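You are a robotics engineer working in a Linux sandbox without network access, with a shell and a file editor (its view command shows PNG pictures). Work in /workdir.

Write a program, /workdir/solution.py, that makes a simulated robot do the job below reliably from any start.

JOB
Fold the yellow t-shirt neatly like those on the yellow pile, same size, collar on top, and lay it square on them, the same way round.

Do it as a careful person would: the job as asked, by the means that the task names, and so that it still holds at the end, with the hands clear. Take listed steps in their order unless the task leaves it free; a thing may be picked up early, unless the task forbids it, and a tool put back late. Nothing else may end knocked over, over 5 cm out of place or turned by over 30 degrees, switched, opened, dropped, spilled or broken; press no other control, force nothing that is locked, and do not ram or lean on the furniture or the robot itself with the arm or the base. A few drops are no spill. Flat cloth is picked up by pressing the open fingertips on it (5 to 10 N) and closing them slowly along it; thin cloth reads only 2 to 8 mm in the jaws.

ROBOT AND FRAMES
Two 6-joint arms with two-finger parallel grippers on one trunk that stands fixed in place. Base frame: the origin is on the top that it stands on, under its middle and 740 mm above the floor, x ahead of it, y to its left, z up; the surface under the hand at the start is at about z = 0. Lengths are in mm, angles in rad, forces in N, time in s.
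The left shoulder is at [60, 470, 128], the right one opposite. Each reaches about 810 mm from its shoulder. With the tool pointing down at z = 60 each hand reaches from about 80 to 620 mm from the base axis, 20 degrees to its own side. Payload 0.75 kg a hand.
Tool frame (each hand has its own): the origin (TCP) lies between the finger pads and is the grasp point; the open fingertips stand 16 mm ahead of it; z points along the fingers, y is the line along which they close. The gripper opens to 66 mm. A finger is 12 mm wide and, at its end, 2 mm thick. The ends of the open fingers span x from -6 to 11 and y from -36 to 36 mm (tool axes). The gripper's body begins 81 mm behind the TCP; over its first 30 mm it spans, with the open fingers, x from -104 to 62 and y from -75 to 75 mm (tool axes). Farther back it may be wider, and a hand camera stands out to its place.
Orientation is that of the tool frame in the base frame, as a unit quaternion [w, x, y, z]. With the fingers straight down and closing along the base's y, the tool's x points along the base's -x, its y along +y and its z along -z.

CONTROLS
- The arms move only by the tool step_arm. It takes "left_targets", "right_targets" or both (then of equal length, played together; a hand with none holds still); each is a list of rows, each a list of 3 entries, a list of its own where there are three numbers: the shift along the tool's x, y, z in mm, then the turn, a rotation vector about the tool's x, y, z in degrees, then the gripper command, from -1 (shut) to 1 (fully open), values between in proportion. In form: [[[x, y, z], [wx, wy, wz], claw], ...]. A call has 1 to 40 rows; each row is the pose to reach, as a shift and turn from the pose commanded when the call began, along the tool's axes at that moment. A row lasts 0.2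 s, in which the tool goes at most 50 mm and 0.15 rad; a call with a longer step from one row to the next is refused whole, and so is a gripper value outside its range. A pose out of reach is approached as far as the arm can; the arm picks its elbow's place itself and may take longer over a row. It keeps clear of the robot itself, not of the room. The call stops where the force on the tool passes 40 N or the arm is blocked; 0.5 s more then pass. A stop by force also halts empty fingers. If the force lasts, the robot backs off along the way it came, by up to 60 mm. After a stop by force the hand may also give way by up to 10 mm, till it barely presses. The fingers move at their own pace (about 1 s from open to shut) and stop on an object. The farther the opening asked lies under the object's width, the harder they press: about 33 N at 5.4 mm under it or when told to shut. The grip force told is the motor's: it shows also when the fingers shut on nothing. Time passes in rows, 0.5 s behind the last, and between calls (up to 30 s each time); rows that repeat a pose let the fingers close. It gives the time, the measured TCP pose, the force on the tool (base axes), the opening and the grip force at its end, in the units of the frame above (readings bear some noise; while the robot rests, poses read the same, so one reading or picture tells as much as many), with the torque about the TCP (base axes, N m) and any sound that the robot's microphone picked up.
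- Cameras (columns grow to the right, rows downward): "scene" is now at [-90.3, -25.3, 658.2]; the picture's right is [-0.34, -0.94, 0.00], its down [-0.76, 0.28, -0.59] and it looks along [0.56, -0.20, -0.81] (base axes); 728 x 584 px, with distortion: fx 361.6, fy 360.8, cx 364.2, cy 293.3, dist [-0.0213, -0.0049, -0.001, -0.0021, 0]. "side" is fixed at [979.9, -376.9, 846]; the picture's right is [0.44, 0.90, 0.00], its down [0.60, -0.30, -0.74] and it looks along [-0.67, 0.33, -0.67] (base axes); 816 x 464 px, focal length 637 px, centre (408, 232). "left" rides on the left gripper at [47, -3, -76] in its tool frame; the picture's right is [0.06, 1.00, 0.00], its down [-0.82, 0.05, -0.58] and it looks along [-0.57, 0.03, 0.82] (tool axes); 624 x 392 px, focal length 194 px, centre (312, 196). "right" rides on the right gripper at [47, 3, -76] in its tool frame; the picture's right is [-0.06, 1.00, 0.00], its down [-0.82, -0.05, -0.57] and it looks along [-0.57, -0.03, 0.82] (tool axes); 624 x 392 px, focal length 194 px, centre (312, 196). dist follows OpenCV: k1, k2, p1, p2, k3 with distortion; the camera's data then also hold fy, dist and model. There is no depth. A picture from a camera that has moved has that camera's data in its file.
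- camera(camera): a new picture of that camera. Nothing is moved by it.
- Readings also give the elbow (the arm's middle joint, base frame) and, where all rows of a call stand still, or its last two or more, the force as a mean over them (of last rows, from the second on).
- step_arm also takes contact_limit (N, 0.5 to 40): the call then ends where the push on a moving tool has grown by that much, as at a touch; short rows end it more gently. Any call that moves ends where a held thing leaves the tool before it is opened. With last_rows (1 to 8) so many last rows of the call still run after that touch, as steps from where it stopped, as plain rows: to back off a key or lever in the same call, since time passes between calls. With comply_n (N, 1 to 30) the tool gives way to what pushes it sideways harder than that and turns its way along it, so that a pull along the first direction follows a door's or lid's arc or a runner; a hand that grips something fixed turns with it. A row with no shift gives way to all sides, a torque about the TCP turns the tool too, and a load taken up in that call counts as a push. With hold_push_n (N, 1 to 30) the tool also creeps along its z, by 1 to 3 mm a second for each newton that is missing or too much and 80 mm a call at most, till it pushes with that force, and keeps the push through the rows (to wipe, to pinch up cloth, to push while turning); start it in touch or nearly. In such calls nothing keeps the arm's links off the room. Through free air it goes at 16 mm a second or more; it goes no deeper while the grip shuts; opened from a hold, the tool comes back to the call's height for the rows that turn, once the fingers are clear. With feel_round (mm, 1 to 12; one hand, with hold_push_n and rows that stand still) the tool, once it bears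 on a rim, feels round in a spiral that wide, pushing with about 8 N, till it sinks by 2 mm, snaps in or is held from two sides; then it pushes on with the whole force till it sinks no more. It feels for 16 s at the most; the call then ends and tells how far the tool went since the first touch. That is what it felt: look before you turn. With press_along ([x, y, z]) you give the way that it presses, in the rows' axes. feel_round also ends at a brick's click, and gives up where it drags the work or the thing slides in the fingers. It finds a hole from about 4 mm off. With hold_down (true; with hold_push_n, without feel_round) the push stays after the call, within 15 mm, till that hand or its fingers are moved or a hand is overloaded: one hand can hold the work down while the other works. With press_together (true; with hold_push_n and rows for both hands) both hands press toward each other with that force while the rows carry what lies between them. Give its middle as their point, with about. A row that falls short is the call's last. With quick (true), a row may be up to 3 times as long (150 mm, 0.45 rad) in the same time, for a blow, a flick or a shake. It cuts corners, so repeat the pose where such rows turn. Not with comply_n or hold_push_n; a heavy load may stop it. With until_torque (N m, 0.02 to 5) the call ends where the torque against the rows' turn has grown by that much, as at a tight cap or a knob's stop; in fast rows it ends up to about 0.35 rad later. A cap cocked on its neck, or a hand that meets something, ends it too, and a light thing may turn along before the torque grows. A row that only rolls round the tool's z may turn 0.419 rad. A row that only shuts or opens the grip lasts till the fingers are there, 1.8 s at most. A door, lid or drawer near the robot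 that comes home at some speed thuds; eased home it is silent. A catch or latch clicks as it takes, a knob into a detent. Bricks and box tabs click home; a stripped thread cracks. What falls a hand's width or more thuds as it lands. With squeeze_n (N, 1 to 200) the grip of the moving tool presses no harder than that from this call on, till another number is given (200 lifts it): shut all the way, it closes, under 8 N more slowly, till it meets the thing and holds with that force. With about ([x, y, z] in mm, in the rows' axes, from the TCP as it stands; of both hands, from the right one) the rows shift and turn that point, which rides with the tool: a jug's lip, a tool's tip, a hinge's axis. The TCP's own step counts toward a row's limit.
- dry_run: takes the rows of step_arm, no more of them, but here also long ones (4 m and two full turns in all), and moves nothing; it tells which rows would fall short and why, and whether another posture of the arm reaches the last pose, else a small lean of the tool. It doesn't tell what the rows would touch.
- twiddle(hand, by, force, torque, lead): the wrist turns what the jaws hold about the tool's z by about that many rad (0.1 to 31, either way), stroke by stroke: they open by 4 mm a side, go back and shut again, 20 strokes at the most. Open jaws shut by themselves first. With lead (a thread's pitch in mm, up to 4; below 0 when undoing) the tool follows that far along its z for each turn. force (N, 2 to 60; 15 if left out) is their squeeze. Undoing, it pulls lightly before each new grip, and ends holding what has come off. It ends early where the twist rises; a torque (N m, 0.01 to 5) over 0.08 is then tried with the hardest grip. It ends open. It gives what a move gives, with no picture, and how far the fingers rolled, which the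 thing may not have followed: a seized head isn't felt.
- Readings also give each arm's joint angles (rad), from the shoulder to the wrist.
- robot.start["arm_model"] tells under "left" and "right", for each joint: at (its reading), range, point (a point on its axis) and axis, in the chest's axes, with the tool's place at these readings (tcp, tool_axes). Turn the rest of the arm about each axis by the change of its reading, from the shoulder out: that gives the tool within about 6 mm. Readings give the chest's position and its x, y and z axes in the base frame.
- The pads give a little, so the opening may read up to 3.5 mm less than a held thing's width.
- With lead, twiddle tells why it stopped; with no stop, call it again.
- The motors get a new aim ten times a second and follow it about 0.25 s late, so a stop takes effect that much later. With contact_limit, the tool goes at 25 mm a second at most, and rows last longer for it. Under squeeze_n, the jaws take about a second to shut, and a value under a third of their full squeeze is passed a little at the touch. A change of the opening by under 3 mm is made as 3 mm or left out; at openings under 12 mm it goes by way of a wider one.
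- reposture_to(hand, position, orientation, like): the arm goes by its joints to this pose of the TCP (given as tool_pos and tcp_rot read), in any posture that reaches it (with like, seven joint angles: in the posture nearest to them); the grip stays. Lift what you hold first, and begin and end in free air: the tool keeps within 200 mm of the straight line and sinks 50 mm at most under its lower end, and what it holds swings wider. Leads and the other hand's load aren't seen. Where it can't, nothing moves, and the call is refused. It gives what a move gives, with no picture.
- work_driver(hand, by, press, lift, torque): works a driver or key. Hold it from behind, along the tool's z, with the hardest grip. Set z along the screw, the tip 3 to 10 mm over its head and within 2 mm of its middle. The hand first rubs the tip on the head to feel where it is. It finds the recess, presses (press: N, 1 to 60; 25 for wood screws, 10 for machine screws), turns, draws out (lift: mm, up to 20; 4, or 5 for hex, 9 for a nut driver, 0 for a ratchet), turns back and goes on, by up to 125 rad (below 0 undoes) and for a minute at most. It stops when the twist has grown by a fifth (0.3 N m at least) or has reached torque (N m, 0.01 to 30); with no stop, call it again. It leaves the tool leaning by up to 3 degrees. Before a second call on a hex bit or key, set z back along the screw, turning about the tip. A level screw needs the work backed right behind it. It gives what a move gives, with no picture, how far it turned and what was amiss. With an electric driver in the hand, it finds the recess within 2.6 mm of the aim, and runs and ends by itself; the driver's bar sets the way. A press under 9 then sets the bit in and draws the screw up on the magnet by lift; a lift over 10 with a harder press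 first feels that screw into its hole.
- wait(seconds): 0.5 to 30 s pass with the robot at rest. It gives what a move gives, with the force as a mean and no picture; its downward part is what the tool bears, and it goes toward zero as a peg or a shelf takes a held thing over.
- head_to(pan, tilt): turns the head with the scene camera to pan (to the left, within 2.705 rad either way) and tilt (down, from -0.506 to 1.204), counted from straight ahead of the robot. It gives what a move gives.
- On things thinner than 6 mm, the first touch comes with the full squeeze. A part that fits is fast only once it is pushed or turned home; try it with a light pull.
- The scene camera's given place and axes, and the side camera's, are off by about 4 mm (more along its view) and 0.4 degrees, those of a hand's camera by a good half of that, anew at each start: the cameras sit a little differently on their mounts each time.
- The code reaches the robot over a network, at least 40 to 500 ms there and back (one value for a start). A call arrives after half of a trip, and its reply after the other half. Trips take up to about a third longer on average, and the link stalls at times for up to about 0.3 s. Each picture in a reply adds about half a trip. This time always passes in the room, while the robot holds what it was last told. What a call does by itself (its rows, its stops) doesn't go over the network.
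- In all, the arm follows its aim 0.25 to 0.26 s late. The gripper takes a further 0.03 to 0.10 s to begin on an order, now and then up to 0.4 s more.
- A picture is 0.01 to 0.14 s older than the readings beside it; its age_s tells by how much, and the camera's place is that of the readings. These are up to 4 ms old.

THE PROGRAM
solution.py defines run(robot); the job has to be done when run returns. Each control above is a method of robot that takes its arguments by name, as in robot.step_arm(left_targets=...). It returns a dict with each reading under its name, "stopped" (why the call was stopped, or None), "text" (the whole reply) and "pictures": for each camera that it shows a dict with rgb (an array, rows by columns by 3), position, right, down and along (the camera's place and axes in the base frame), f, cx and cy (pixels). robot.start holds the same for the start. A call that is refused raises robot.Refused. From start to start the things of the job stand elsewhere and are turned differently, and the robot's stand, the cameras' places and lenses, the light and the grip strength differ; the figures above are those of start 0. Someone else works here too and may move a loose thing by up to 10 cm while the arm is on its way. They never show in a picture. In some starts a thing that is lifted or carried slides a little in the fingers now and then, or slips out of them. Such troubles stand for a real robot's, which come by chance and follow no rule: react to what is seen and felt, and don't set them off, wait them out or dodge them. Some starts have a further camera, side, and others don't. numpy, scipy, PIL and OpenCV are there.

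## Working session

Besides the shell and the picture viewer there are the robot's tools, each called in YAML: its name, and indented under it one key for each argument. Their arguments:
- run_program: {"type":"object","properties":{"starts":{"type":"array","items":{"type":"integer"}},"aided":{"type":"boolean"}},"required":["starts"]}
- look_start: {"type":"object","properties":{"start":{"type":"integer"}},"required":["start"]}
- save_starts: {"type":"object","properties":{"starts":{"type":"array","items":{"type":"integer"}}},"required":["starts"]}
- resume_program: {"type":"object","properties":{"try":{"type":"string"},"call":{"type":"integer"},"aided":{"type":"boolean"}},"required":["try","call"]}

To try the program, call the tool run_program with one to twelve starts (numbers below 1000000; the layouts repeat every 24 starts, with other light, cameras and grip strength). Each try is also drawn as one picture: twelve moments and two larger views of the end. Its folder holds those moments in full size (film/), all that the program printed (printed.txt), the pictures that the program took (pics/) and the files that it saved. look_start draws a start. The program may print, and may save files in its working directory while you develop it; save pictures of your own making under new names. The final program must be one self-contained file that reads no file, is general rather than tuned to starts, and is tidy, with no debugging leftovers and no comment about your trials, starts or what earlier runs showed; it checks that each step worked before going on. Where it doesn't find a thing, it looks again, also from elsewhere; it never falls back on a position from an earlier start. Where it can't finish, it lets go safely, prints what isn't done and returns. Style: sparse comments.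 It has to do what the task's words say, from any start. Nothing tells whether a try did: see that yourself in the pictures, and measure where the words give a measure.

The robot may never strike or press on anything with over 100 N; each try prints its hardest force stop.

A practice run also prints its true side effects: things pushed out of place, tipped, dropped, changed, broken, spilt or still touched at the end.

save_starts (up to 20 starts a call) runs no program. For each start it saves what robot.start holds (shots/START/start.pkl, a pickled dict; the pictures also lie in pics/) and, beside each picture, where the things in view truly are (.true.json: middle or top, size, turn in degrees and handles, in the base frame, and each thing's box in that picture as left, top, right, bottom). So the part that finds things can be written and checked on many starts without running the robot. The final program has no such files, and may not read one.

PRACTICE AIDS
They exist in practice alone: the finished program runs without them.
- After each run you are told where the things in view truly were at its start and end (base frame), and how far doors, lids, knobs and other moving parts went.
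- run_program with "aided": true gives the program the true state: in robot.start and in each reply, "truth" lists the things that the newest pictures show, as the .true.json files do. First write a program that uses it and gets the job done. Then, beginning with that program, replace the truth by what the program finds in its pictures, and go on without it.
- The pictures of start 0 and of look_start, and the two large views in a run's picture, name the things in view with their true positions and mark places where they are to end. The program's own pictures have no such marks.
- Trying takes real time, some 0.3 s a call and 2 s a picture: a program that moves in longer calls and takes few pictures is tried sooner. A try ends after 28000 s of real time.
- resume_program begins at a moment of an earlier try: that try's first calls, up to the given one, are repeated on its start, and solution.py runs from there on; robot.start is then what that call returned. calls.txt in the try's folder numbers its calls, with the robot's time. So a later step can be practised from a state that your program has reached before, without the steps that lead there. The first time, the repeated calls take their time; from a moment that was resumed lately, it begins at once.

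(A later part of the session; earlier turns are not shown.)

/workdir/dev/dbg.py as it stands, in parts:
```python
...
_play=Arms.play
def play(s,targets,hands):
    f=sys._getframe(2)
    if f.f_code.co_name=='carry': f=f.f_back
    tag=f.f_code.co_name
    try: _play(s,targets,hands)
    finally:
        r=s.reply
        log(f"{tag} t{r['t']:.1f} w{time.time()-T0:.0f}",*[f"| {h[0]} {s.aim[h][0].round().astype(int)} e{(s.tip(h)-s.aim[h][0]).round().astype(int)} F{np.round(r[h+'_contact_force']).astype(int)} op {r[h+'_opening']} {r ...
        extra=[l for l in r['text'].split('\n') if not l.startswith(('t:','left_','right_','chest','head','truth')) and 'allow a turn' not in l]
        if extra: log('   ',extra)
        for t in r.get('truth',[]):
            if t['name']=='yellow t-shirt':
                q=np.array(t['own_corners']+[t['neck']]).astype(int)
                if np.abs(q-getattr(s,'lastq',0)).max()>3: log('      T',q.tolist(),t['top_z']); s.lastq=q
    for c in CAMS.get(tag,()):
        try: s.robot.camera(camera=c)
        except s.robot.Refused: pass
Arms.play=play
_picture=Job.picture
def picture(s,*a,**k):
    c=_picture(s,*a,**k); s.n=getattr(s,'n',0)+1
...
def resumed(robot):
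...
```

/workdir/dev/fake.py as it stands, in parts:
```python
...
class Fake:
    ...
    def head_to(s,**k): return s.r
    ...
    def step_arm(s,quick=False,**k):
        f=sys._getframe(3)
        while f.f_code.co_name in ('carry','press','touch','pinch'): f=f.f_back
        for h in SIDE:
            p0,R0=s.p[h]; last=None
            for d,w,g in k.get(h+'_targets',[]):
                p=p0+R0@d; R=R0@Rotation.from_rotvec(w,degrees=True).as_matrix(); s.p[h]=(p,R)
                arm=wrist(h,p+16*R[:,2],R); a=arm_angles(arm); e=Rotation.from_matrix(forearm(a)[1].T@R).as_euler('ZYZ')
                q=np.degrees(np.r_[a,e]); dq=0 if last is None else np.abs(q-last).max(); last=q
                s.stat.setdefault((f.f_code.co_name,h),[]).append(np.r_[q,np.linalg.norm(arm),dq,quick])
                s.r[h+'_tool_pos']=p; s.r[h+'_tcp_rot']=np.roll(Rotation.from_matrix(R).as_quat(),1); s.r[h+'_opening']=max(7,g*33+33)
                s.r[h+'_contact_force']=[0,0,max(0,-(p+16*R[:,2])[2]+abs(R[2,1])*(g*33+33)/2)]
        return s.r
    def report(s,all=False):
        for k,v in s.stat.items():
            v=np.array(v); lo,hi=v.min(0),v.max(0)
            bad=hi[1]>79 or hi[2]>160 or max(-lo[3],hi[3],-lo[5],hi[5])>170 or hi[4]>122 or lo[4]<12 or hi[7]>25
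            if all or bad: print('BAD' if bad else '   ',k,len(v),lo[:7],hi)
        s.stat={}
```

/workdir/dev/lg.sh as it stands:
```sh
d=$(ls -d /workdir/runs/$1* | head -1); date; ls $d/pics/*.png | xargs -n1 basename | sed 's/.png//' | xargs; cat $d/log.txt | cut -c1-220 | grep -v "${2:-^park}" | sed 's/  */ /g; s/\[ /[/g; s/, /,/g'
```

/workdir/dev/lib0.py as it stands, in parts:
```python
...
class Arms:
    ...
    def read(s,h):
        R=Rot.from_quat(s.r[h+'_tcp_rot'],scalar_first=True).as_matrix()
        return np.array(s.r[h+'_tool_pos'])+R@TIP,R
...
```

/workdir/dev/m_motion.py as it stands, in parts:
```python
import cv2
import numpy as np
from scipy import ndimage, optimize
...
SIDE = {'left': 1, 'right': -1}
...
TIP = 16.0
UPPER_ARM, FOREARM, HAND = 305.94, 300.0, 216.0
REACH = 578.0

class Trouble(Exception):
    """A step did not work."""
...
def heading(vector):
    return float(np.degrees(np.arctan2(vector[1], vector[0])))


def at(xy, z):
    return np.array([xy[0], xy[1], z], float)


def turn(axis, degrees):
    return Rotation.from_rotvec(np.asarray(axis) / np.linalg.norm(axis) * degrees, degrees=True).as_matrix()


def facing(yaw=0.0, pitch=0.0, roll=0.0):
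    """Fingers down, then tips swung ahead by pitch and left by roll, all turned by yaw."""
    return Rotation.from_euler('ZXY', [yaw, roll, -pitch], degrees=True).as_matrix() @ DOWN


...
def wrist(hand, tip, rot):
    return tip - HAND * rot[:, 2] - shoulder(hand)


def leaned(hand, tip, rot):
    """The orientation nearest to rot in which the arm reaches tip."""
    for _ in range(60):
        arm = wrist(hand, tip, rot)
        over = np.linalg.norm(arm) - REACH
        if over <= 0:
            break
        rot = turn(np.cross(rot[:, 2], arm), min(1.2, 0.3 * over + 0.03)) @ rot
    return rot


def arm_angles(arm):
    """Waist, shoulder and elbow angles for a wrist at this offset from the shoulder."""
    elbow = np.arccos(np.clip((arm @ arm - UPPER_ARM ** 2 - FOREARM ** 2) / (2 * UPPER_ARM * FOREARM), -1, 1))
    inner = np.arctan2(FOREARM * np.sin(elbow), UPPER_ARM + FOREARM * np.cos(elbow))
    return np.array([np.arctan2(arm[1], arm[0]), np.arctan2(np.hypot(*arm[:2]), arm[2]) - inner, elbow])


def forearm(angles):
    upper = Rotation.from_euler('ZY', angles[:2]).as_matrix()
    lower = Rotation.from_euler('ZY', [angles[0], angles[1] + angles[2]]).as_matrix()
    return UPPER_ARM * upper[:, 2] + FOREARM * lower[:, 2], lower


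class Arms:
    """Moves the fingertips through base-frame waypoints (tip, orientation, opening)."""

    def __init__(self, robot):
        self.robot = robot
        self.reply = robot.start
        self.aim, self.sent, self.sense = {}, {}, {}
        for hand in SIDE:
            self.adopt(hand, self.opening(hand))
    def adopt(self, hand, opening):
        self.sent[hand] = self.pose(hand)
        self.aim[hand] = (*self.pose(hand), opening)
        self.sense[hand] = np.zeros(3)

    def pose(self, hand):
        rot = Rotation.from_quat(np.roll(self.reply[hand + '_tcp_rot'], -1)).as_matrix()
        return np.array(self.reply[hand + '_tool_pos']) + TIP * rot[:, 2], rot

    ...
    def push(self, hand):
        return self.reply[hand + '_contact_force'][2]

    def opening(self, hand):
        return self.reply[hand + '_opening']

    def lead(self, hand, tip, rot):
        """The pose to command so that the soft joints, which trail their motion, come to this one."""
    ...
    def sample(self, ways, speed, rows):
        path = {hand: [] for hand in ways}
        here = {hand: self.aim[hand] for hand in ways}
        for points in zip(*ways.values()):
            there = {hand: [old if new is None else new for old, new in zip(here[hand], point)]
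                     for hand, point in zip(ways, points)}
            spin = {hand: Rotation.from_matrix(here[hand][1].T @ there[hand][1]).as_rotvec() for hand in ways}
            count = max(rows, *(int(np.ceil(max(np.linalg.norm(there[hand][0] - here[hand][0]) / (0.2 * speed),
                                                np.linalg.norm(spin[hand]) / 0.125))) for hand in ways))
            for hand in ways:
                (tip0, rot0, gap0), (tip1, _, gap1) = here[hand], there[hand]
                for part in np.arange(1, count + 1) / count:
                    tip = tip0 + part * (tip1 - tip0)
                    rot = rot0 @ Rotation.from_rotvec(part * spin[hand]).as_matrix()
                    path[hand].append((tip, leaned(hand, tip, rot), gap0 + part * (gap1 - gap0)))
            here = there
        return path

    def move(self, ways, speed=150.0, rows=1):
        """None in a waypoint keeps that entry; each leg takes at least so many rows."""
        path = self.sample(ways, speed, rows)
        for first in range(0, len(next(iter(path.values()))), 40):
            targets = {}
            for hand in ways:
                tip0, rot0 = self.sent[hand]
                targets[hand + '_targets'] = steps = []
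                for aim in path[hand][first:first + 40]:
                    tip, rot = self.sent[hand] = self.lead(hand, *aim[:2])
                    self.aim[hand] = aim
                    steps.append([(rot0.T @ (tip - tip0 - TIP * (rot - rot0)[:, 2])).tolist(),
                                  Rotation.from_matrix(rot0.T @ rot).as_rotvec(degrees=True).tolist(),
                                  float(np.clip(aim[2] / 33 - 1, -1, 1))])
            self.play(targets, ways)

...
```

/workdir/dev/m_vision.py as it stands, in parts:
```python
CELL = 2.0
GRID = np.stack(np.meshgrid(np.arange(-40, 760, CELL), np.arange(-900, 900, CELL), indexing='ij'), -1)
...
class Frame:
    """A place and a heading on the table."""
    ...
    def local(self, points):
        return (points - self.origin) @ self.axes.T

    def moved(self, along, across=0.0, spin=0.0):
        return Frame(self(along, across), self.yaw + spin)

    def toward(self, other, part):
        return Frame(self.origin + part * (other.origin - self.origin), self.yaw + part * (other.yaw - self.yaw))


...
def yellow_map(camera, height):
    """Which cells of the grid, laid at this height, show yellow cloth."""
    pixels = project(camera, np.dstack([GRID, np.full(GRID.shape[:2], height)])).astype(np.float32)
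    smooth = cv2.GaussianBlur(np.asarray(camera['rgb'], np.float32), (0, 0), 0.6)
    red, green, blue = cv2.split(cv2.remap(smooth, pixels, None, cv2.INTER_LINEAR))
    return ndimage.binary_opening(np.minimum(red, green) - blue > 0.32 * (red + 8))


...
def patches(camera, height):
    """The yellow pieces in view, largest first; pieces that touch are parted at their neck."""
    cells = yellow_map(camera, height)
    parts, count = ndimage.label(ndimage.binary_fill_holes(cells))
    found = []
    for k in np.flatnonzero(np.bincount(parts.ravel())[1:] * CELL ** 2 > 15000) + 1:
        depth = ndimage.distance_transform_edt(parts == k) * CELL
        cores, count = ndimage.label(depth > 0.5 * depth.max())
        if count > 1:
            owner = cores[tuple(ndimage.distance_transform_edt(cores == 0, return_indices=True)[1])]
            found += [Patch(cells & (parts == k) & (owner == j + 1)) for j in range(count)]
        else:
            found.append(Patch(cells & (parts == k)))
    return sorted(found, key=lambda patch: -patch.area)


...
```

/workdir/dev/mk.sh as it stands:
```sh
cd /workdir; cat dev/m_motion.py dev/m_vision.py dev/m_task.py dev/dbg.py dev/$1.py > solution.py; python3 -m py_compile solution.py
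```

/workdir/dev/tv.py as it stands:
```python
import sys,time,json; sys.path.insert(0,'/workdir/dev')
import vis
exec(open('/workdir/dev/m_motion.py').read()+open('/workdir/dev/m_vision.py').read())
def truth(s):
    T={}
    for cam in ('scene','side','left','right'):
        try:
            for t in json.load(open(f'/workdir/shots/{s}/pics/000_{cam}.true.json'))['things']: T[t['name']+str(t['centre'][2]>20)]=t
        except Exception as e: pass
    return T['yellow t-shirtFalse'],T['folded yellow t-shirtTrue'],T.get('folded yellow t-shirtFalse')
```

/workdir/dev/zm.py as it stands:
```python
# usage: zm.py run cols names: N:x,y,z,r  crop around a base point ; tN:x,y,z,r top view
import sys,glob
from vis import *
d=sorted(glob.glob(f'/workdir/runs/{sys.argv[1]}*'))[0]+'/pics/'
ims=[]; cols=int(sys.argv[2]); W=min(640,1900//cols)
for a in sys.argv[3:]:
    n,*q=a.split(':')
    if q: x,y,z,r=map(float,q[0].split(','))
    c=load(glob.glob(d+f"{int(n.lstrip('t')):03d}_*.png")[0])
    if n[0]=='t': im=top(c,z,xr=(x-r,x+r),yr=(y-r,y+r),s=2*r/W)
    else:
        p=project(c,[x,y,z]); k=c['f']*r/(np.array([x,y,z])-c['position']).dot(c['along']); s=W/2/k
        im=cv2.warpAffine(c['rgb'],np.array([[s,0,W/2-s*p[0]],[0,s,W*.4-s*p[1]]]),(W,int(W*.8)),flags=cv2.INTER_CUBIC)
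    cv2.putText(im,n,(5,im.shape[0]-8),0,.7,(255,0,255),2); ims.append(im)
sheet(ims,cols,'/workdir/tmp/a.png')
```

```bash
cd /workdir/dev; python3 - <<'E'
s=open('m_motion.py').read()
s=s.replace("import cv2\n","import re\n\nimport cv2\n",1).replace("REACH = 578.0","REACH = 570.0")
s=s.replace("""        path = {hand: [] for hand in ways}
        here = {hand: self.aim[hand] for hand in ways}
        for points in zip(*ways.values()):""","""        path, legs = {hand: [] for hand in ways}, []
        here = {hand: self.aim[hand] for hand in ways}
        for leg, points in enumerate(zip(*ways.values())):""")
s=s.replace("""            here = there
        return path
""","""            here = there
            legs += [leg] * count
        return path, legs
""")
a=s.index("    def move(self")
s=s[:a]+'''    def move(self, ways, speed=150.0, rows=1, resume=True):
        """None in a waypoint keeps that entry; each leg takes at least so many rows."""
        path, legs = self.sample(ways, speed, rows)
        for first in range(0, len(legs), 40):
            why = self.play({hand: [self.row(hand, aim, start) for aim in path[hand][first:first + 40]]
                             for hand, start in list(self.sent.items()) if hand in ways})
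            if not why:
                continue
            for hand in ways:
                self.adopt(hand, self.aim[hand][2])
            # Joint friction reads as force, so a stop in free air gets one slower try.
            row = re.search(r'row (\\d+).*force', why)
            if not (resume and row and all(self.tip(hand)[2] > 45 for hand in ways)):
                raise Trouble(f'a move ended early ({why})')
            leg = legs[min(first + int(row[1]), len(legs)) - 1]
            return self.move({hand: way[leg:] for hand, way in ways.items()}, speed / 3, rows, False)

    def row(self, hand, aim, start):
        tip0, rot0 = start
        tip, rot = self.sent[hand] = self.lead(hand, *aim[:2])
        self.aim[hand] = aim
        return [(rot0.T @ (tip - tip0 - TIP * (rot - rot0)[:, 2])).tolist(),
                Rotation.from_matrix(rot0.T @ rot).as_rotvec(degrees=True).tolist(),
                float(np.clip(aim[2] / 33 - 1, -1, 1))]

    def play(self, targets):
        """Runs the rows and tells why they ended early, if they did."""
        steps = np.concatenate([np.diff([[[0] * 3] * 2] + [row[:2] for row in rows], axis=0)
                                for rows in targets.values()])
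        options = {'quick': True} if (np.linalg.norm(steps, axis=2) > [49.5, 8.5]).any() else {}
        try:
            self.reply = self.robot.step_arm(**{hand + '_targets': rows for hand, rows in targets.items()}, **options)
        except self.robot.Refused as refusal:
            return str(refusal)
        return self.reply['stopped'] or next((key for key in self.reply if 'out of reach' in key), None)
'''
open('m_motion.py','w').write(s)
s=open('m_vision.py').read()
s=s.replace("depth > 0.5 * depth.max()","depth > 65")
s+='''

def fit_folded(patch, yaw):
    """The frame at the middle of the cross fold, from that fold's edge and the print on the chest."""
    box, _ = patch.box(yaw)
    frame = Frame(patch.motif, box.yaw if abs(box.yaw - yaw) < 15 else yaw)
    for _ in range(2):
        edge = frame.local(patch.edge)
        edge = edge[(edge[:, 0] < -40) & (edge[:, 1] > max(-140, edge[:, 1].min() + 35))
                    & (edge[:, 1] < min(140, edge[:, 1].max() - 35))]
        if len(edge) < 30:
            raise Trouble('the cross fold does not show')
        slope, offset = np.polyfit(edge[:, 1], edge[:, 0], 1)
        frame = frame.moved(0, 0, -np.degrees(np.arctan(slope)))
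    return frame.moved(offset)


def find_fingertip(camera, tip, rot):
    """Where the shut fingers, read to be at tip, show against plain yellow cloth."""
    ray = tip - 60 * rot[:, 2] - camera['position']
    root = camera['position'] + ray * (tip[2] - camera['position'][2]) / ray[2]
    frame = Frame(tip[:2], heading(tip - root))
    dark = frame.local(GRID[~yellow_map(camera, tip[2])])
    dark = dark[np.abs(dark).max(1) < 32]
    if len(dark) < 8 or dark[:, 0].max() > 26:
        return None
    return frame(*dark[dark[:, 0] > dark[:, 0].max() - 4].mean(0))


def cloth_moved(before, now, near):
    """Whether yellow shows round this place where there was none; arms can only hide it."""
    fresh = yellow_map(now, 10) & ~ndimage.binary_dilation(ndimage.binary_fill_holes(yellow_map(before, 10)), iterations=3)
    return np.sum(np.linalg.norm(GRID[fresh] - near, axis=1) < 330) * CELL ** 2 > 700
'''
open('m_vision.py','w').write(s)
s=open('dbg.py').read()
s=s.replace("def play(s,targets,hands):\n    f=sys._getframe(2)\n    if f.f_code.co_name=='carry': f=f.f_back","def play(s,hands):\n    f=sys._getframe(2)\n    while f.f_code.co_name in ('carry','move'): f=f.f_back")
s=s.replace("try: _play(s,targets,hands)","try: why=_play(s,hands)")
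s=s.replace("        except s.robot.Refused: pass\n","        except s.robot.Refused: pass\n    if why: log('WHY',why)\n    return why\n")
s+='''_ti=Trouble.__init__
def ti(s,*a): log('TROUBLE',*a); _ti(s,*a)
Trouble.__init__=ti
'''
open('dbg.py','w').write(s)
E
cat > m_task.py <<'E'


HEAD_POSES = [(0.15, 1.0), (0.5, 0.95), (-0.2, 0.95), (0.15, 0.8)]
PILE_TOP = 42.0
PRINT_TO_MIDDLE = 42.0
CROSS_FOLD = 210.0
WIDTH = 180.0
BENCH_YAW = 70.0
PINCH_GAP = 54.0
CLAMP_DEPTH = 76.0

# Paths of a side fold: how far the fold line is taken outward, its height, and the hands' tilt.
FIRST_SIDE = [(-75, 135, 5), (-140, 168, 10), (-100, 135, 15), (-55, 100, 20), (-15, 55, 20), (35, 12, 20)]
SECOND_SIDE = [(-90, 140, 5), (-185, 164, 15), (-170, 136, 25), (-130, 100, 30), (-77, 56, 32), (-22, 18, 32)]


class Job:
    def __init__(self, robot):
        self.robot = robot
        self.arms = Arms(robot)
        self.head = self.view = self.pile = self.pile_edge = None
        self.camera_shift = np.zeros(3)

    def picture(self, head=None):
        if head not in (None, self.head):
            self.robot.head_to(pan=head[0], tilt=head[1])
            self.head = head
        camera = self.robot.camera(camera='scene')['pictures']['scene']
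        return {**camera, 'position': camera['position'] + self.camera_shift}

    def find_pile(self, camera):
        piles = [patch for patch in patches(camera, PILE_TOP) if 26000 < patch.area < 56000]
        if self.pile:
            piles = [patch for patch in piles if np.linalg.norm(patch.middle - self.pile.origin) < 140]
        if not piles:
            return False
        box, size = piles[0].box(0, 60)
        if size[0] < size[1]:
            box, size = piles[0].box(box.yaw - np.copysign(90, box.yaw), 5)
        self.pile = box if piles[0].motif is None else Frame(piles[0].motif, box.yaw + 1).moved(PRINT_TO_MIDDLE)
        self.pile_edge = piles[0].points[:, 1].min()
        log('pile', self.pile, box, size, self.pile_edge) #D
        return True

    def look(self, height):
        """Finds the pile anew and gives the shirt, seen at this height."""
        for head in HEAD_POSES:
            self.view = self.picture(head)
            if self.find_pile(self.view):
                for patch in patches(self.view, height):
                    if np.linalg.norm(patch.middle - self.pile.origin) > 130 and patch.motif is not None:
                        return patch
        raise Trouble('the shirt or the pile was not found')

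    def park(self, hands=SIDE):
        ways = {}
        for hand in hands:
            tip, rest = self.arms.aim[hand][0], np.array([290, 300 * SIDE[hand], 290])
            ways[hand] = [(at(tip, max(110, tip[2])), None, None), (at((tip + rest) / 2, max(220, tip[2])), None, None),
                          (rest, facing(), 36)]
        self.arms.move(ways, 200)

    def hover(self, grips, gap, height=22):
        """Brings the hands just over their spots and makes sure that the cloth is still there."""
        self.arms.move({hand: [(at(spot, height + 65), rot, gap), (at(spot, height), rot, gap)]
                        for hand, (spot, rot) in grips.items()}, 180)
        camera = self.picture()
        if cloth_moved(self.view, camera, np.mean([spot for spot, _ in grips.values()], axis=0)):
            raise Trouble('the cloth was moved')
        return camera

    def press(self, grips, force, level=-6.0):
        arms = self.arms
        rest = {hand: arms.push(hand) for hand in grips}
        depth = dict.fromkeys(grips, level)
        todo = list(grips)
        while todo:
            arms.move({hand: [(at(grips[hand][0], depth[hand]), None, None)] for hand in todo}, 50)
            lack = {hand: force + rest[hand] - arms.push(hand) for hand in grips}
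            todo = [hand for hand in grips if lack[hand] > 2 and depth[hand] > level - 16]
            for hand in todo:
                depth[hand] -= float(np.clip(1.3 * lack[hand], 3, 10))

    def pinch(self, grips, force, thickness):
        arms = self.arms
        self.hover(grips, PINCH_GAP)
        self.press(grips, force)
        arms.move({hand: [(None, None, 0)] for hand in grips}, rows=2)
        arms.move({hand: [(at(spot, 40), None, 0)] for hand, (spot, _) in grips.items()}, 120)
        if min(map(arms.opening, grips)) < thickness:
            arms.move({hand: [(at(spot, -4), None, 0), (None, None, PINCH_GAP + 8)]
                       for hand, (spot, _) in grips.items()}, rows=6)
            raise Trouble('the fingers missed some of the cloth')

    def carry(self, grips, stations, speed=120.0, gap=0):
        """Takes the hands through (frame, height, tilt) stations; grips places them in each."""
        ways = {}
        for frame, height, tilt in stations:
            for hand, (spot, rot) in grips(frame, tilt).items():
                ways.setdefault(hand, []).append((at(spot, height), rot, gap))
        self.arms.move(ways, speed)
        if min(map(self.arms.opening, ways)) < 1:
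            raise Trouble('the cloth slipped from the fingers')

    def calibrate(self, shirt):
        """Shows both fingertips over the shirt and shifts the camera so that it agrees with the arms."""
        swing = turn(at(shirt.axes[1], 0), -20)
        camera = self.hover({hand: (shirt(135, 60 * side), swing @ facing(shirt.yaw - 90 * side, 38))
                             for hand, side in SIDE.items()}, 0, 25)
        seen = [find_fingertip(camera, *self.arms.pose(hand)) for hand in SIDE]
        log('seen', [None if p is None else self.arms.tip(h)[:2] - p for h, p in zip(SIDE, seen)]) #D
        if any(spot is None for spot in seen):
            return np.zeros(2)
        shift = np.mean([self.arms.tip(hand)[:2] for hand in SIDE], axis=0) - np.mean(seen, axis=0)
        self.camera_shift[:2] += shift
        self.view['position'][:2] += shift
        return shift

    def fold_hem(self):
        """Lifts the shirt by its cross fold, turns it and lays it down with the hem half underneath."""
        def grips(frame, tilt=0.0):
            swing = turn(at(frame.axes[1], 0), -tilt)
            return {hand: (frame(0, 122 * side), swing @ facing(frame.yaw - 90 * side, 10))
                    for hand, side in SIDE.items()}

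        patch = self.look(3)
        shirt, match = fit_shirt(patch, [Frame(patch.middle, yaw).moved(-230) for yaw in (-30, 0, 30)])
        log('shirt', shirt, match) #D
        if match < 0.6:
            raise Trouble('the shirt does not lie spread out')
        line = Frame(shirt(CROSS_FOLD) + self.calibrate(shirt), shirt.yaw)
        bench = Frame((295, np.clip(self.pile_edge - 285, -200, -70)), BENCH_YAW)
        top = bench.moved(245)
        self.pinch(grips(line), 11, 1.2)
        self.carry(grips, [(Frame((line.origin + top.origin) / 2, line.yaw), 235, 10)])
        self.carry(grips, [(line.toward(top, 0.7), 240, 15), (top, 225, 20)], 150)
        self.carry(grips, [(bench.moved(215), 180, 20), (bench.moved(160), 150, 20), (bench.moved(90), 85, 20)])
        self.carry(grips, [(bench.moved(25), 12, 20)])
        self.carry(grips, [(bench.moved(25), 12, 20)], gap=30)
        self.carry(grips, [(bench, 32, 20), (bench.moved(15), 80, 10)], gap=30)
        self.park()
        _, low, high = self.measure()
        if high[0] - low[0] > 265:
            raise Trouble('the hem did not go under')

    def measure(self):
        """The frame at the middle of the cross fold, and the cloth's extent in it."""
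        patch = self.look(10)
        fold = fit_folded(patch, BENCH_YAW)
        log('fold', fold, fold.local(patch.motif), prof(fold, patch, (15, 80, 170))) #D
        return fold, *np.percentile(fold.local(patch.points), [0.5, 99.5], axis=0)

    def fold_side(self, side, points):
        """Lifts one side by its fold line and lays it down with the flap and sleeve underneath."""
        def grips(frame, tilt=0.0):
            return {'left': (frame(164), facing(frame.yaw, -18, -side * tilt)),
                    'right': (frame(28), facing(frame.yaw, 22, -side * tilt))}

        def path(*points):
            return [(line.moved(0, side * out), height, tilt) for out, height, tilt in points]

        fold, _, high = self.measure()
        line = fold.moved(0, WIDTH / 2 - 4 if side > 0 else np.clip(high[1] - WIDTH - 5, -100, -86))
        self.pinch(grips(line), 13, 4.0)
        self.carry(grips, path(*points[:2]))
        for point in points[2:]:
            self.carry(grips, path(point), 100)
        end, low, tilt = points[-1]
        self.carry(grips, path((end, low + 2, tilt)), gap=28)
        self.carry(grips, path((end + 30, low + 22, 20), (end + 30, 80, 10)), gap=28)
        self.park()
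        _, low, high = self.measure()
        if max(side * low[1], side * high[1]) > WIDTH / 2 + 28:
            raise Trouble('a side did not go under')

    def bundle(self, yaw):
        patch = self.look(15)
        box, size = patch.box(heading(patch.middle - patch.motif), 40)
        log('bundle', box, size, box.local(patch.motif), prof(box, patch, (-90, 0, 80))) #D
        return box, size

    def slide(self):
        """Slides and turns the folded shirt to where the left hand has room at its left edge."""
        bundle, _ = self.bundle(BENCH_YAW)
        goal = Frame((315, np.clip(self.pile_edge - 270, -190, 10)), 15)
        grips = {'right': (bundle.origin, facing(bundle.yaw))}
        self.hover(grips, 62, 35)
        self.press(grips, 8, -3.0)
        self.arms.move({'right': [(at(goal.origin, self.arms.aim['right'][0][2]), facing(goal.yaw), None)]}, rows=14)
        self.park(['right'])
        bundle, _ = self.bundle(goal.yaw)
        if np.linalg.norm(bundle.origin - goal.origin) > 35 or abs(bundle.yaw - goal.yaw) > 15:
            raise Trouble('the shirt did not slide along')

    def scoop(self, way, far_edge):
        """Slips one finger under the shirt and shuts; way stands at the clamp and heads out through the edge."""
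        def lower_finger(out, height):
            return at(way(out), height) + 34 * up, rot, 66

        arms = self.arms
        rot = facing(way.yaw - 90, 0, -57)
        up = rot[:, 1] * np.sign(rot[2, 1])
        hold = {'right': (far_edge(0, 30), facing(far_edge.yaw + 90, 25))}
        arms.move({'left': [lower_finger(CLAMP_DEPTH + 25, 110), lower_finger(CLAMP_DEPTH + 22, 10)]}, 180)
        self.hover(hold, 62, 35)
        self.press(hold, 4, 2.0)
        for level in (-12, -19, -26):
            arms.move({'left': [lower_finger(CLAMP_DEPTH + 22, level)]}, 40)
            table = (arms.tip('left') - 34 * up)[2]
            if table > level + 11.5:
                break
        log('table', table) #D
        arms.move({'left': [lower_finger(CLAMP_DEPTH + 12, table - 8)]}, 25)
        arms.move({'left': [lower_finger(CLAMP_DEPTH, table - 10), lower_finger(-4, table - 10)]}, 40)
        arms.move({'left': [(at(way.origin, table + 13), rot, 0)]}, 50, rows=6)
        self.park(['right'])
        if arms.opening('left') < 4.5:
            arms.move({'left': [lower_finger(0, table - 2), lower_finger(CLAMP_DEPTH + 25, table - 2)]}, 60, rows=6)
            raise Trouble('the fingers missed the folded shirt')

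    def stack(self):
        """Hangs the shirt from its left side and lays it across the pile, right edge first."""
        def grips(frame, tilt):
            return {'left': (frame.origin, facing(frame.yaw, -skew, -tilt))}

        def path(*points):
            return [(self.pile.moved(clamp[0] + along, clamp[1] + across), PILE_TOP + height, tilt)
                    for along, across, height, tilt in points]

        bundle, size = self.bundle(15)
        skew = np.clip(self.pile.yaw + 10, 25, 36)
        way = bundle.moved(6, size[1] / 2 - CLAMP_DEPTH * np.cos(np.radians(skew)), 90 - skew)
        self.scoop(way, bundle.moved(0, -size[1] / 2))
        start = Frame(self.arms.tip('left')[:2], bundle.yaw)
        clamp = bundle.local(start.origin)
        log('clamp', clamp); self.robot.camera(camera='side'); self.bundle(15) #D
        drop = clamp[1] + size[1] / 2
        self.carry(grips, [(start.moved(0, -30), 55, 40), (start.moved(0, -75), 190, 5)], 100)
        self.carry(grips, path((0, -drop - 10, 148, 0)), 130)
        self.carry(grips, path((0, -0.9 * drop, 0.95 * drop, -5), (0, -0.48 * drop, 0.62 * drop, -5)), 100)
        self.carry(grips, path((0, -10, 30, 0)), 100)
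        self.carry(grips, path((0, 0, 16, 65)), 100)
        self.carry(grips, path((0, 0, 28, 62)), gap=44)
        self.carry(grips, path((60, 25, 28, 60), (135, 65, 28, 58), (150, 110, 28, 50), (150, 110, 100, 25)), 70, 44)
        self.park(['left'])

    def pat(self, *places):
        rot = facing(self.pile.yaw)
        for along in places:
            spot = self.pile(along)
            self.arms.move({'left': [(at(spot, PILE_TOP + 65), rot, 66)]}, 180)
            self.arms.move({'left': [(at(spot, PILE_TOP + 2), rot, 66)]}, 60)
            self.arms.move({'left': [(at(spot, PILE_TOP + 65), rot, 66)]}, 100)
        self.park(['left'])

    def let_go(self):
        arms = self.arms
        held = [hand for hand in SIDE if arms.aim[hand][2] == 0 and arms.opening(hand) > 1]
        if held:
            arms.move({hand: [(at(arms.aim[hand][0], min(arms.aim[hand][0][2], PILE_TOP + 25)), None, 0), (None, None, 50)]
                       for hand in held}, 80, rows=6)
        self.park()

    def attempt(self, step, *details):
        for last in (False, False, True):
            try:
                return step(*details)
            except Trouble:
                self.let_go()
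                if last:
                    raise
E
cat >> dbg.py <<'E'
def prof(s,p,us):
    L=s.local(p.points); return [(u,int(L[abs(L[:,0]-u)<8,1].min(initial=0)),int(L[abs(L[:,0]-u)<8,1].max(initial=0))) for u in us],'u',[(v,int(L[abs(L[:,1]-v)<8,0].min(initial=999)),int(L[abs(L[:,1]-v)<8,0].max(initial=0))) for v in (-70,0,70)]
def side(robot):
    try: robot.camera(camera='side')
    except robot.Refused: pass
def final(J):
    c=J.picture(); side(J.robot); p=min(patches(c,PILE_TOP+18),key=lambda p:np.linalg.norm(p.middle-J.pile.origin)); b,sz=p.box(J.pile.yaw)
    log('FINAL',J.pile.local(b.origin),b.yaw-J.pile.yaw,sz,None if p.motif is None else J.pile.local(p.motif),prof(J.pile,p,(-90,0,80)))
E
cat > h2.py <<'E'
def run(robot):
    CAMS.update(stack=['side','scene'],pat=['side'])
    J=resumed(robot); J.camera_shift[:2]=-7,5
    J.slide(); J.stack(); final(J)
    J.pat(-25); final(J)
    J.pat(-75,35); final(J)
E
cat > k.py <<'E'
from fake import *
import tv
log=prof=lambda *a:0
cloth_moved=lambda *a:False
find_fingertip=lambda *a:None
class P: middle=np.zeros(2)
PILES=[(350,330,3),(249,242,14),(215,247,23),(213,255,-8),(283,255,-9),(222,267,26),(248,255,-19),(244,300,-11),(331,404,26),(344,579,2),(374,592,4),(326,432,8)]
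for n in map(int,sys.argv[2:] or range(12)):
    print('start',n)
    R=Fake(n); J=Job(R); J.park(); x,y,a=PILES[n]; J.pile=Frame((x,y),a); J.pile_edge=min(J.pile(u,-98)[1] for u in (-105,95))
    c=np.array(tv.truth(n)[0]['own_corners'])[:,:2]; sh=Frame((c[0]+c[1])/2,heading(c[0]-c[1])-90)
    fit_shirt=lambda *a:(sh,1); J.look=lambda h:P
    bench=Frame((295,np.clip(J.pile_edge-285,-200,-70)),70).moved(9,5)
    J.measure=lambda:(bench,[0,-90],[220,90]); J.fold_hem(); J.fold_side(1,FIRST_SIDE)
    bench=bench.moved(0,52); J.fold_side(-1,SECOND_SIDE)
    L=[bench.moved(105,0)]+[Frame((310,np.clip(J.pile_edge-270,-190,10)),15)]*9
    J.bundle=lambda *y:(L.pop(0),np.array([215,180])); J.slide(); J.stack(); J.pat(-75,35)
    R.report(int(sys.argv[1]))
E
sed -i "s/('carry','press','touch','pinch')/('carry','press','hover','pinch','move')/" fake.py; python3 k.py 0; python3 k.py 1 4
```

```text
start 0
start 4Traceback (most recent call last):
  File "/workdir/dev/k.py", line 14, in <module>
    J.measure=lambda:(bench,[0,-90],[220,90]); J.fold_hem(); J.fold_side(1,FIRST_SIDE)
                                               ~~~~~~~~~~^^
  File "<string>", line 434, in fold_hem
  File "<string>", line 265, in fit_shirt
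AttributeError: type object 'P' has no attribute 'cells'
Traceback (most recent call last):
  File "/workdir/dev/k.py", line 14, in <module>
    J.measure=lambda:(bench,[0,-90],[220,90]); J.fold_hem(); J.fold_side(1,FIRST_SIDE)
                                               ~~~~~~~~~~^^
  File "<string>", line 434, in fold_hem
  File "<string>", line 265, in fit_shirt
AttributeError: type object 'P' has no attribute 'cells'
```

```bash
cd /workdir/dev; sed -i "1s/.*/exec(open('fake.py').read())/" k.py; python3 k.py 0; python3 k.py 1 4
```

```text
start 0
BAD ('calibrate', 'right') 18 [ 39.  -7.  81.  -8.   4. -71. 275.] [ 55.  17. 126. 150.  99. 177. 460. 248.   0.]
BAD ('fold_hem', 'right') 61 [  37.   12.   39.   -4.   11. -137.  299.] [ 54.  53. 121.  26.  87. -28. 571.  13.   1.]
start 1
BAD ('calibrate', 'left') 17 [-66.  -2.  80. -13.   7. -34. 399.] [-41.  34.  98.   9.  98.  45. 463.  13.   0.]
BAD ('calibrate', 'right') 17 [  39.  -10.   82.   -5.    9. -160.  251.] [ 53.  13. 131. 119.  98.  33. 458.  48.   0.]
start 2
BAD ('calibrate', 'right') 18 [  39.   -3.   80.   -6.    7. -124.  330.] [ 50.  25. 114.  86.  99.  33. 464.  38.   0.]
start 3
BAD ('calibrate', 'left') 18 [-62.  -3.  81. -58.   9. -34. 375.] [-40.  31. 103.   5.  99.  96. 462.  22.   0.]
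BAD ('calibrate', 'right') 18 [ 39.  -8.  81. -10.   3. -45. 271.] [ 59.  16. 127. 171.  99. 158. 461. 203.   0.]
BAD ('fold_hem', 'right') 59 [  30.   12.   39.   -3.   10. -147.  295.] [ 55.  49. 122.  26.  87. -32. 571.  13.   0.]
start 4
BAD ('calibrate', 'left') 17 [-60.  -2.  80. -35.   9. -34. 400.] [-40.  34.  97.   7.  98.  71. 463.  15.   0.]
BAD ('calibrate', 'right') 17 [  39.   -7.   81.   -4.   12. -144.  287.] [ 50.  19. 123. 100.  98.  33. 460.  33.   0.]
start 5
start 6
start 7
start 8
BAD ('calibrate', 'right') 18 [  39.   -5.   80.   -6.    6. -143.  306.] [ 54.  21. 119. 105.  99.  33. 463.  56.   0.]
start 9
BAD ('stack', 'left') 75 [-52.  14.  39. -85.  44. -69. 398.] [ 42.  66.  98.   8. 129.  56. 571.  17.   0.]
start 10
BAD ('calibrate', 'left') 19 [ -60.   -9.   81.    1.    7. -109.  244.] [-39.  12. 133. 132.  99.  -5. 460.  64.   0.]
BAD ('fold_hem', 'left') 57 [-84.  -2.  41.  -9.   8. -64. 265.] [-37.  59. 128.  21.  96.  43. 568.  20.   0.]
BAD ('stack', 'left') 76 [-52.  19.  39. -85.  44. -69. 398.] [ 43.  66.  98.   8. 128.  52. 571.  17.   0.]
start 11
BAD ('calibrate', 'left') 17 [ -61.   -5.   81. -123.    2.  -34.  314.] [-40.  22. 118.   9.  98. 155. 462. 102.   0.]
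BAD ('calibrate', 'right') 17 [  40.   -4.   81.   -5.    8. -120.  337.] [ 59.  25. 112.  81.  98.  33. 461.  36.   0.]
start 4
    ('park', 'left') 87 [ -82.   -6.   39.  -25.   48. -132.  389.] [ -5.  50. 100.  14. 113.   7. 571.   9.   0.]
    ('park', 'right') 103 [  27.  -10.   63.  -19.   49. -131.  366.] [ 83.  31. 106.  32. 104.  50. 517.   8.   0.]
BAD ('calibrate', 'left') 17 [-60.  -2.  80. -35.   9. -34. 400.] [-40.  34.  97.   7.  98.  71. 463.  15.   0.]
BAD ('calibrate', 'right') 17 [  39.   -7.   81.   -4.   12. -144.  287.] [ 50.  19. 123. 100.  98.  33. 460.  33.   0.]
    ('fold_hem', 'left') 58 [-85.  17.  39. -17.  21. -64. 423.] [-46.  62.  91.  21. 101.  53. 571.  13.   0.]
    ('fold_hem', 'right') 58 [  30.   16.   39.   -1.   17. -147.  316.] [ 49.  49. 117.  45.  88. -41. 571.  19.   0.]
    ('fold_side', 'left') 102 [ -72.    1.   39.  -32.   21. -145.  339.] [-38.  63. 112.   9. 101. -45. 571.  10.   0.]
    ('fold_side', 'right') 103 [ 36.  -3.  80. -42.  23. -55. 349.] [ 89.  36. 110.  47.  98.  42. 463.   9.   0.]
    ('slide', 'right') 30 [ 41.   2.  54.  -0.  57.  -6. 434.] [ 64.  49.  88.   0. 100.  38. 540.   6.   0.]
    ('scoop', 'left') 41 [-57.   0.  67. -90.  36. -37. 433.] [-38.  59.  89.  -5.  98.  35. 504.  11.   0.]
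    ('scoop', 'right') 21 [ 34.  -3.  80.   1.  44. -96. 355.] [ 38.  26. 108.  35. 100.  30. 464.   9.   0.]
    ('stack', 'left') 67 [-61.  21.  39. -73.  38. -70. 353.] [  3.  61. 109.  -9. 111.  47. 571.  18.   0.]
    ('pat', 'left') 30 [-54.  -8.  86.  -0.  55. -45. 282.] [-39.  17. 124.   0.  98. -32. 444.   7.   0.]
```

```bash
cd /workdir/dev; python3 - <<'E'
s=open('m_motion.py').read()
a=s.index("def leaned"); b=s.index("def arm_angles"); c=s.index("class Arms")
s=s[:a]+s[b:c]+'''def leaned(hand, tip, rot):
    """The orientation nearest to rot in which arm and wrist reach tip."""
    for _ in range(60):
        arm = wrist(hand, tip, rot)
        along = forearm(arm_angles(arm))[1][:, 2]
        over = np.linalg.norm(arm) - REACH
        if over > 0:
            rot = turn(np.cross(rot[:, 2], arm), min(1.2, 0.3 * over + 0.03)) @ rot
        elif along @ rot[:, 2] < np.cos(np.radians(WRIST_BEND)):
            rot = turn(np.cross(rot[:, 2], along), 0.5) @ rot
        else:
            break
    return rot


'''+s[c:]
s=s.replace("REACH = 570.0","REACH, WRIST_BEND = 570.0, 121.0")
open('m_motion.py','w').write(s)
s=open('m_task.py').read()
s=s.replace("swing = turn(at(shirt.axes[1], 0), -20)","swing = turn(at(shirt.axes[1], 0), -8)").replace("facing(shirt.yaw - 90 * side, 38)","facing(shirt.yaw - 90 * side, 31)")
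open('m_task.py','w').write(s)
E
python3 k.py 0
```

```text
start 0
start 1
start 2
start 3
start 4
start 5
start 6
start 7
start 8
start 9
start 10
BAD ('calibrate', 'left') 18 [-54.  -7.  81. -18.  12. -34. 279.] [-39.  12. 125.   2.  99.  38. 461.   8.   0.]
start 11
```

```bash
cd /workdir; bash dev/mk.sh h2
```

```text
(no output)
```

resume_program:
  try: "017_start4"
  call: 68
  aided: true

```text
start 4: the program crashed; ended at 135 s after 26 calls; force stops 0; side effects: tee is still touched; picture: runs/020_start4/film.png
truly, at the start (base frame, mm): yellow t-shirt middle [409.0, -70.0, 2.0], its own corners (two of the hem, then the upper outer ends) [[181.0, 100.0, 2.0], [175.0, -232.0, 2.0], [519.0, -324.0, 3.0], [528.0, 180.0, 3.0]], the middle of its top edge [612.0, -74.0, 2.0], 100% lying open; folded yellow t-shirt middle [283.0, 255.0, 31.0], turned -99.0 degrees; folded yellow t-shirt middle [291.0, 241.0, 10.0], turned -102.0 degrees; wooden chest middle [324.0, -455.0, 39.0], turned -90.0 degrees; wooden foot middle [239.0, -510.0, 17.0], turned -90.0 degrees
truly, at the end (base frame, mm): yellow t-shirt middle [305.0, -129.0, 17.0], its own corners (two of the hem, then the upper outer ends) [[390.0, -102.0, 1.0], [400.0, -115.0, 1.0], [323.0, -85.0, 29.0], [325.0, -175.0, 1.0]], the middle of its top edge [407.0, -94.0, 12.0], 24% lying open; wooden chest middle [324.0, -455.0, 39.0], turned -90.0 degrees; folded yellow t-shirt middle [291.0, 241.0, 10.0], turned -102.0 degrees; folded yellow t-shirt middle [283.0, 255.0, 31.0], turned -99.0 degrees; wooden foot middle [239.0, -510.0, 17.0], turned -90.0 degrees; wooden pelvis middle [325.0, -560.0, 27.0], turned -90.0 degrees; wooden foot middle [239.0, -570.0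, 17.0], turned -90.0 degrees
Traceback (most recent call last):
  File "solution.py", line 639, in run
    J.slide(); J.stack(); final(J)
               ~~~~~~~^^
  File "solution.py", line 547, in stack
    log('clamp', clamp); self.robot.camera(camera='side'); self.bundle(15) #D
                                                           ~~~~~~~~~~~^^^^
  File "solution.py", line 488, in bundle
    patch = self.look(15)
  File "solution.py", line 364, in look
    raise Trouble('the shirt or the pile was not found')
<run_path>.Trouble: the shirt or the pile was not found
```

```bash
cd /workdir/dev; bash lg.sh 020 | cut -c1-190; tail -14 ../runs/020_start4/calls.txt | cut -c1-80; python3 zm.py 020 4 $(ls ../runs/020_start4/pics/*.png | xargs -n1 basename | cut -c1-3 | sed -n '3,10p' | sed 's/$/:300,-120,15,170/')
```

```text
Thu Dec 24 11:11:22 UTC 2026
088_scene 090_scene 095_scene 096_scene 100_scene 109_side 110_scene 112_scene 114_scene 116_scene
pile <[280. 264.] -8.0> <[269.3 254.9] -9.0> [206.7 185.8] 144.0
bundle <[261.9 -20.9] 68.3> [210.1 173.7] [-34.4 -3.3] ([(-90,-89,83),(0,-85,87),(80,-91,88)],'u',[(-70,-101,101),(0,-106,104),(70,-106,109)])
hover t99.3 w20 | r [262 -21 35] e[-3 -2 -3] F[2 3 7] op 62.6 0 
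 T [[295,54,1],[311,52,1],[233,11,9],[310,-45,1],[301,71,15]] 38.0
press t101.4 w51 | r [262 -21 -3] e[-1 4 11] F[1 4 19] op 62.1 0 
 T [[298,55,2],[310,54,2],[235,15,6],[311,-42,1],[302,73,20]] 40.0
slide t104.8 w118 | r [315 -126 -3] e[-1 9 13] F[7 15 10] op 62.1 0 
 T [[393,-102,2],[397,-109,2],[322,-77,7],[325,-172,1],[409,-93,23]] 38.0
 T [[392,-110,2],[396,-117,2],[322,-84,9],[324,-179,1],[410,-100,16]] 36.0
pile <[279.9 263.3] -9.0> <[269.3 255.6] -10.0> [206.1 186.1] 144.0
bundle <[306. -123.9] 15.6> [207.6 170.3] [-28.1 -3. ] ([(-90,-87,81),(0,-84,87),(80,-87,85)],'u',[(-70,-101,102),(0,-102,106),(70,-107,107)])
pile <[279.8 263. ] -9.5> <[269.3 254.9] -10.5> [206.4 186.2] 144.0
bundle <[306.1 -124. ] 16.2> [208.2 169.9] [-28.3 -2.5] ([(-90,-86,82),(0,-85,87),(80,-88,84)],'u',[(-70,-102,102),(0,-102,106),(70,-106,108)])
scoop t111.5 w141 | l [320 -28 39] e[-1 4 9] F[1 0 5] op 66.1 0 
hover t115.6 w147 | r [321 -177 35] e[0 -1 0] F[2 0 6] op 62.1 0 
press t117.2 w164 | r [321 -177 2] e[1 3 10] F[1 -1 21] op 62.3 0 
scoop t118.3 w178 | l [320 -28 17] e[0 3 12] F[-2 5 10] op 65.5 0 
table -0.18559917064025555
scoop t119.5 w191 | l [318 -38 20] e[0 3 8] F[-9 11 4] op 66.1 0 
scoop t122.5 w230 | l [304 -129 18] e[4 4 10] F[-7 15 4] op 66.1 0 
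 T [[393,-110,2],[398,-116,2],[323,-97,20],[325,-177,1],[410,-99,14]] 46.0
scoop t124.2 w251 | l [307 -107 13] e[1 4 2] F[9 -17 -5] op 8.1 18 
 T [[390,-105,2],[399,-116,2],[322,-86,28],[325,-177,1],[408,-98,13]] 56.0
clamp [8.6 20.3]
pile <[280. 264.1] -8.0> <[269.6 255.2] -9.0> [207.6 186.3] 144.0
pile <[279.1 265.8] -8.5> <[268.7 257.9] -9.5> [207.7 185. ] 148.0
pile <[279.9 260.5] -10.0> <[270. 252.7] -11.0> [207.2 187.9] 142.0
pile <[280.6 264.5] -8.5> <[270. 256.5] -9.5> [206. 186.7] 146.0
TROUBLE the shirt or the pile was not found
81 117.2 s step_arm
82 118.3 s step_arm
83 119.5 s step_arm
84 122.5 s step_arm
85 124.2 s step_arm
86 129.4 s step_arm
87 129.4 s camera
88 129.5 s camera
89 131.1 s head_to
90 131.2 s camera
91 133.1 s head_to
92 133.1 s camera
93 134.8 s head_to
94 134.8 s camera
```

View /workdir/tmp/a.png

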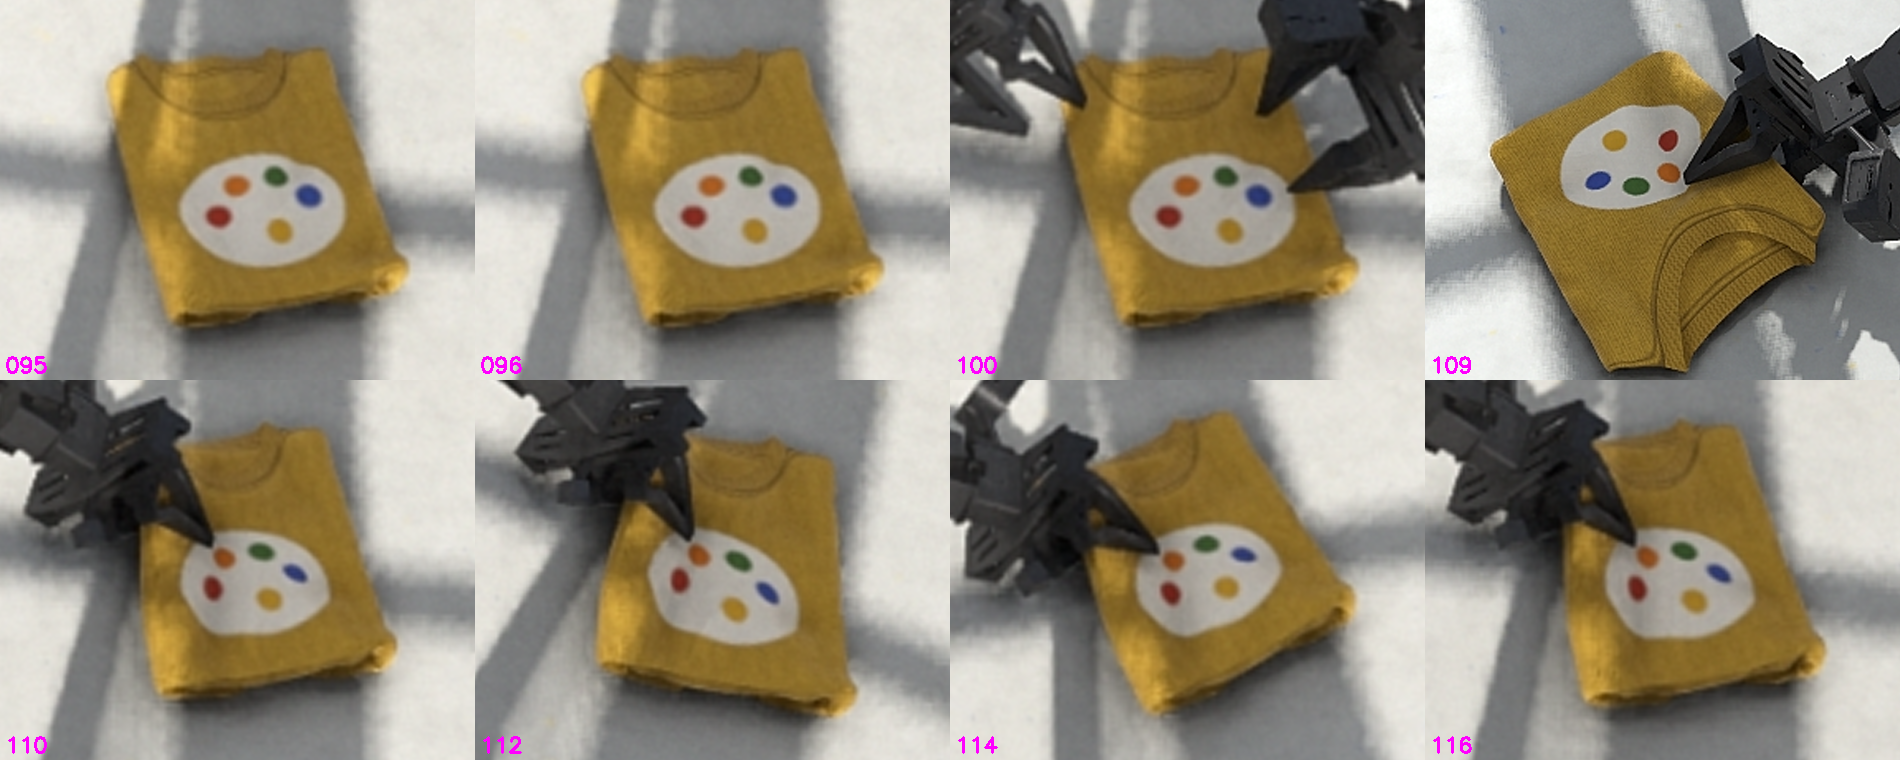

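```bash
cd /workdir/dev; python3 - <<'E'
s=open('m_task.py').read()
a=s.index("    def stack(self)"); b=s.index("    def pat(self")
s=s[:a]+'''    def stack(self):
        bundle, size = self.bundle(15)
        skew = np.clip(self.pile.yaw + 10, 25, 36)
        self.scoop(bundle.moved(6, size[1] / 2 - CLAMP_DEPTH * np.cos(np.radians(skew)), 90 - skew),
                   bundle.moved(0, -size[1] / 2))
        self.lay(bundle, size[1], skew)

    def lay(self, bundle, width, skew):
        """Hangs the shirt from its left side and lays it across the pile, right edge first."""
        def grips(frame, tilt):
            return {'left': (frame.origin, facing(frame.yaw, -skew, -tilt))}

        def path(*points):
            return [(self.pile.moved(clamp[0] + along, clamp[1] + across), PILE_TOP + height, tilt)
                    for along, across, height, tilt in points]

        start = Frame(self.arms.tip('left')[:2], bundle.yaw)
        clamp = bundle.local(start.origin)
        log('clamp', clamp) #D
        drop = clamp[1] + width / 2
        self.carry(grips, [(start.moved(0, -30), 55, 40), (start.moved(0, -75), 190, 5)], 100)
        self.carry(grips, path((0, -drop - 10, 148, 0)), 130)
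        self.carry(grips, path((0, -0.9 * drop, 0.95 * drop, -5), (0, -0.48 * drop, 0.62 * drop, -5)), 100)
        self.carry(grips, path((0, -10, 30, 0)), 100)
        self.carry(grips, path((0, 0, 16, 65)), 100)
        self.carry(grips, path((0, 0, 28, 62)), gap=44)
        self.carry(grips, path((60, 25, 28, 60), (135, 65, 28, 58), (150, 110, 28, 50), (150, 110, 100, 25)), 70, 44)
        self.park(['left'])

'''+s[b:]
open('m_task.py','w').write(s)
E
cat > h3.py <<'E'
def run(robot):
    CAMS.update(lay=['side','scene'],pat=['side'])
    J=resumed(robot); J.camera_shift[:2]=-7,5; J.find_pile(J.picture(HEAD_POSES[0]))
    J.arms.aim['left']=(*J.arms.aim['left'][:2],0)
    J.lay(Frame((306,-124),16),170,25); final(J)
    J.pat(-25); final(J)
    J.pat(-75,35); final(J)
E
bash mk.sh h3
```

```text
(no output)
```

resume_program:
  try: "020_start4"
  call: 86
  aided: true

```text
start 4: the program ran to its end; ended at 172 s after 50 calls; force stops 0; side effects: none; picture: runs/021_start4/film.png
truly, at the start (base frame, mm): yellow t-shirt middle [409.0, -70.0, 2.0], its own corners (two of the hem, then the upper outer ends) [[181.0, 100.0, 2.0], [175.0, -232.0, 2.0], [519.0, -324.0, 3.0], [528.0, 180.0, 3.0]], the middle of its top edge [612.0, -74.0, 2.0], 100% lying open; folded yellow t-shirt middle [283.0, 255.0, 31.0], turned -99.0 degrees; folded yellow t-shirt middle [291.0, 241.0, 10.0], turned -102.0 degrees; wooden chest middle [324.0, -455.0, 39.0], turned -90.0 degrees; wooden foot middle [239.0, -510.0, 17.0], turned -90.0 degrees
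truly, at the end (base frame, mm): yellow t-shirt middle [280.0, 258.0, 57.0], its own corners (two of the hem, then the upper outer ends) [[356.0, 280.0, 43.0], [357.0, 224.0, 49.0], [314.0, 290.0, 64.0], [268.0, 225.0, 43.0]], the middle of its top edge [386.0, 235.0, 43.0], 25% lying open; folded yellow t-shirt middle [283.0, 255.0, 31.0], turned -99.0 degrees; folded yellow t-shirt middle [291.0, 241.0, 10.0], turned -102.0 degrees; wooden chest middle [324.0, -455.0, 39.0], turned -90.0 degrees; wooden foot middle [239.0, -510.0, 17.0], turned -90.0 degrees; wooden pelvis middle [325.0, -560.0, 27.0], turned -90.0 degrees; wooden foot middle [239.0, -570.0, 17.0], turned -90.0 degrees
```

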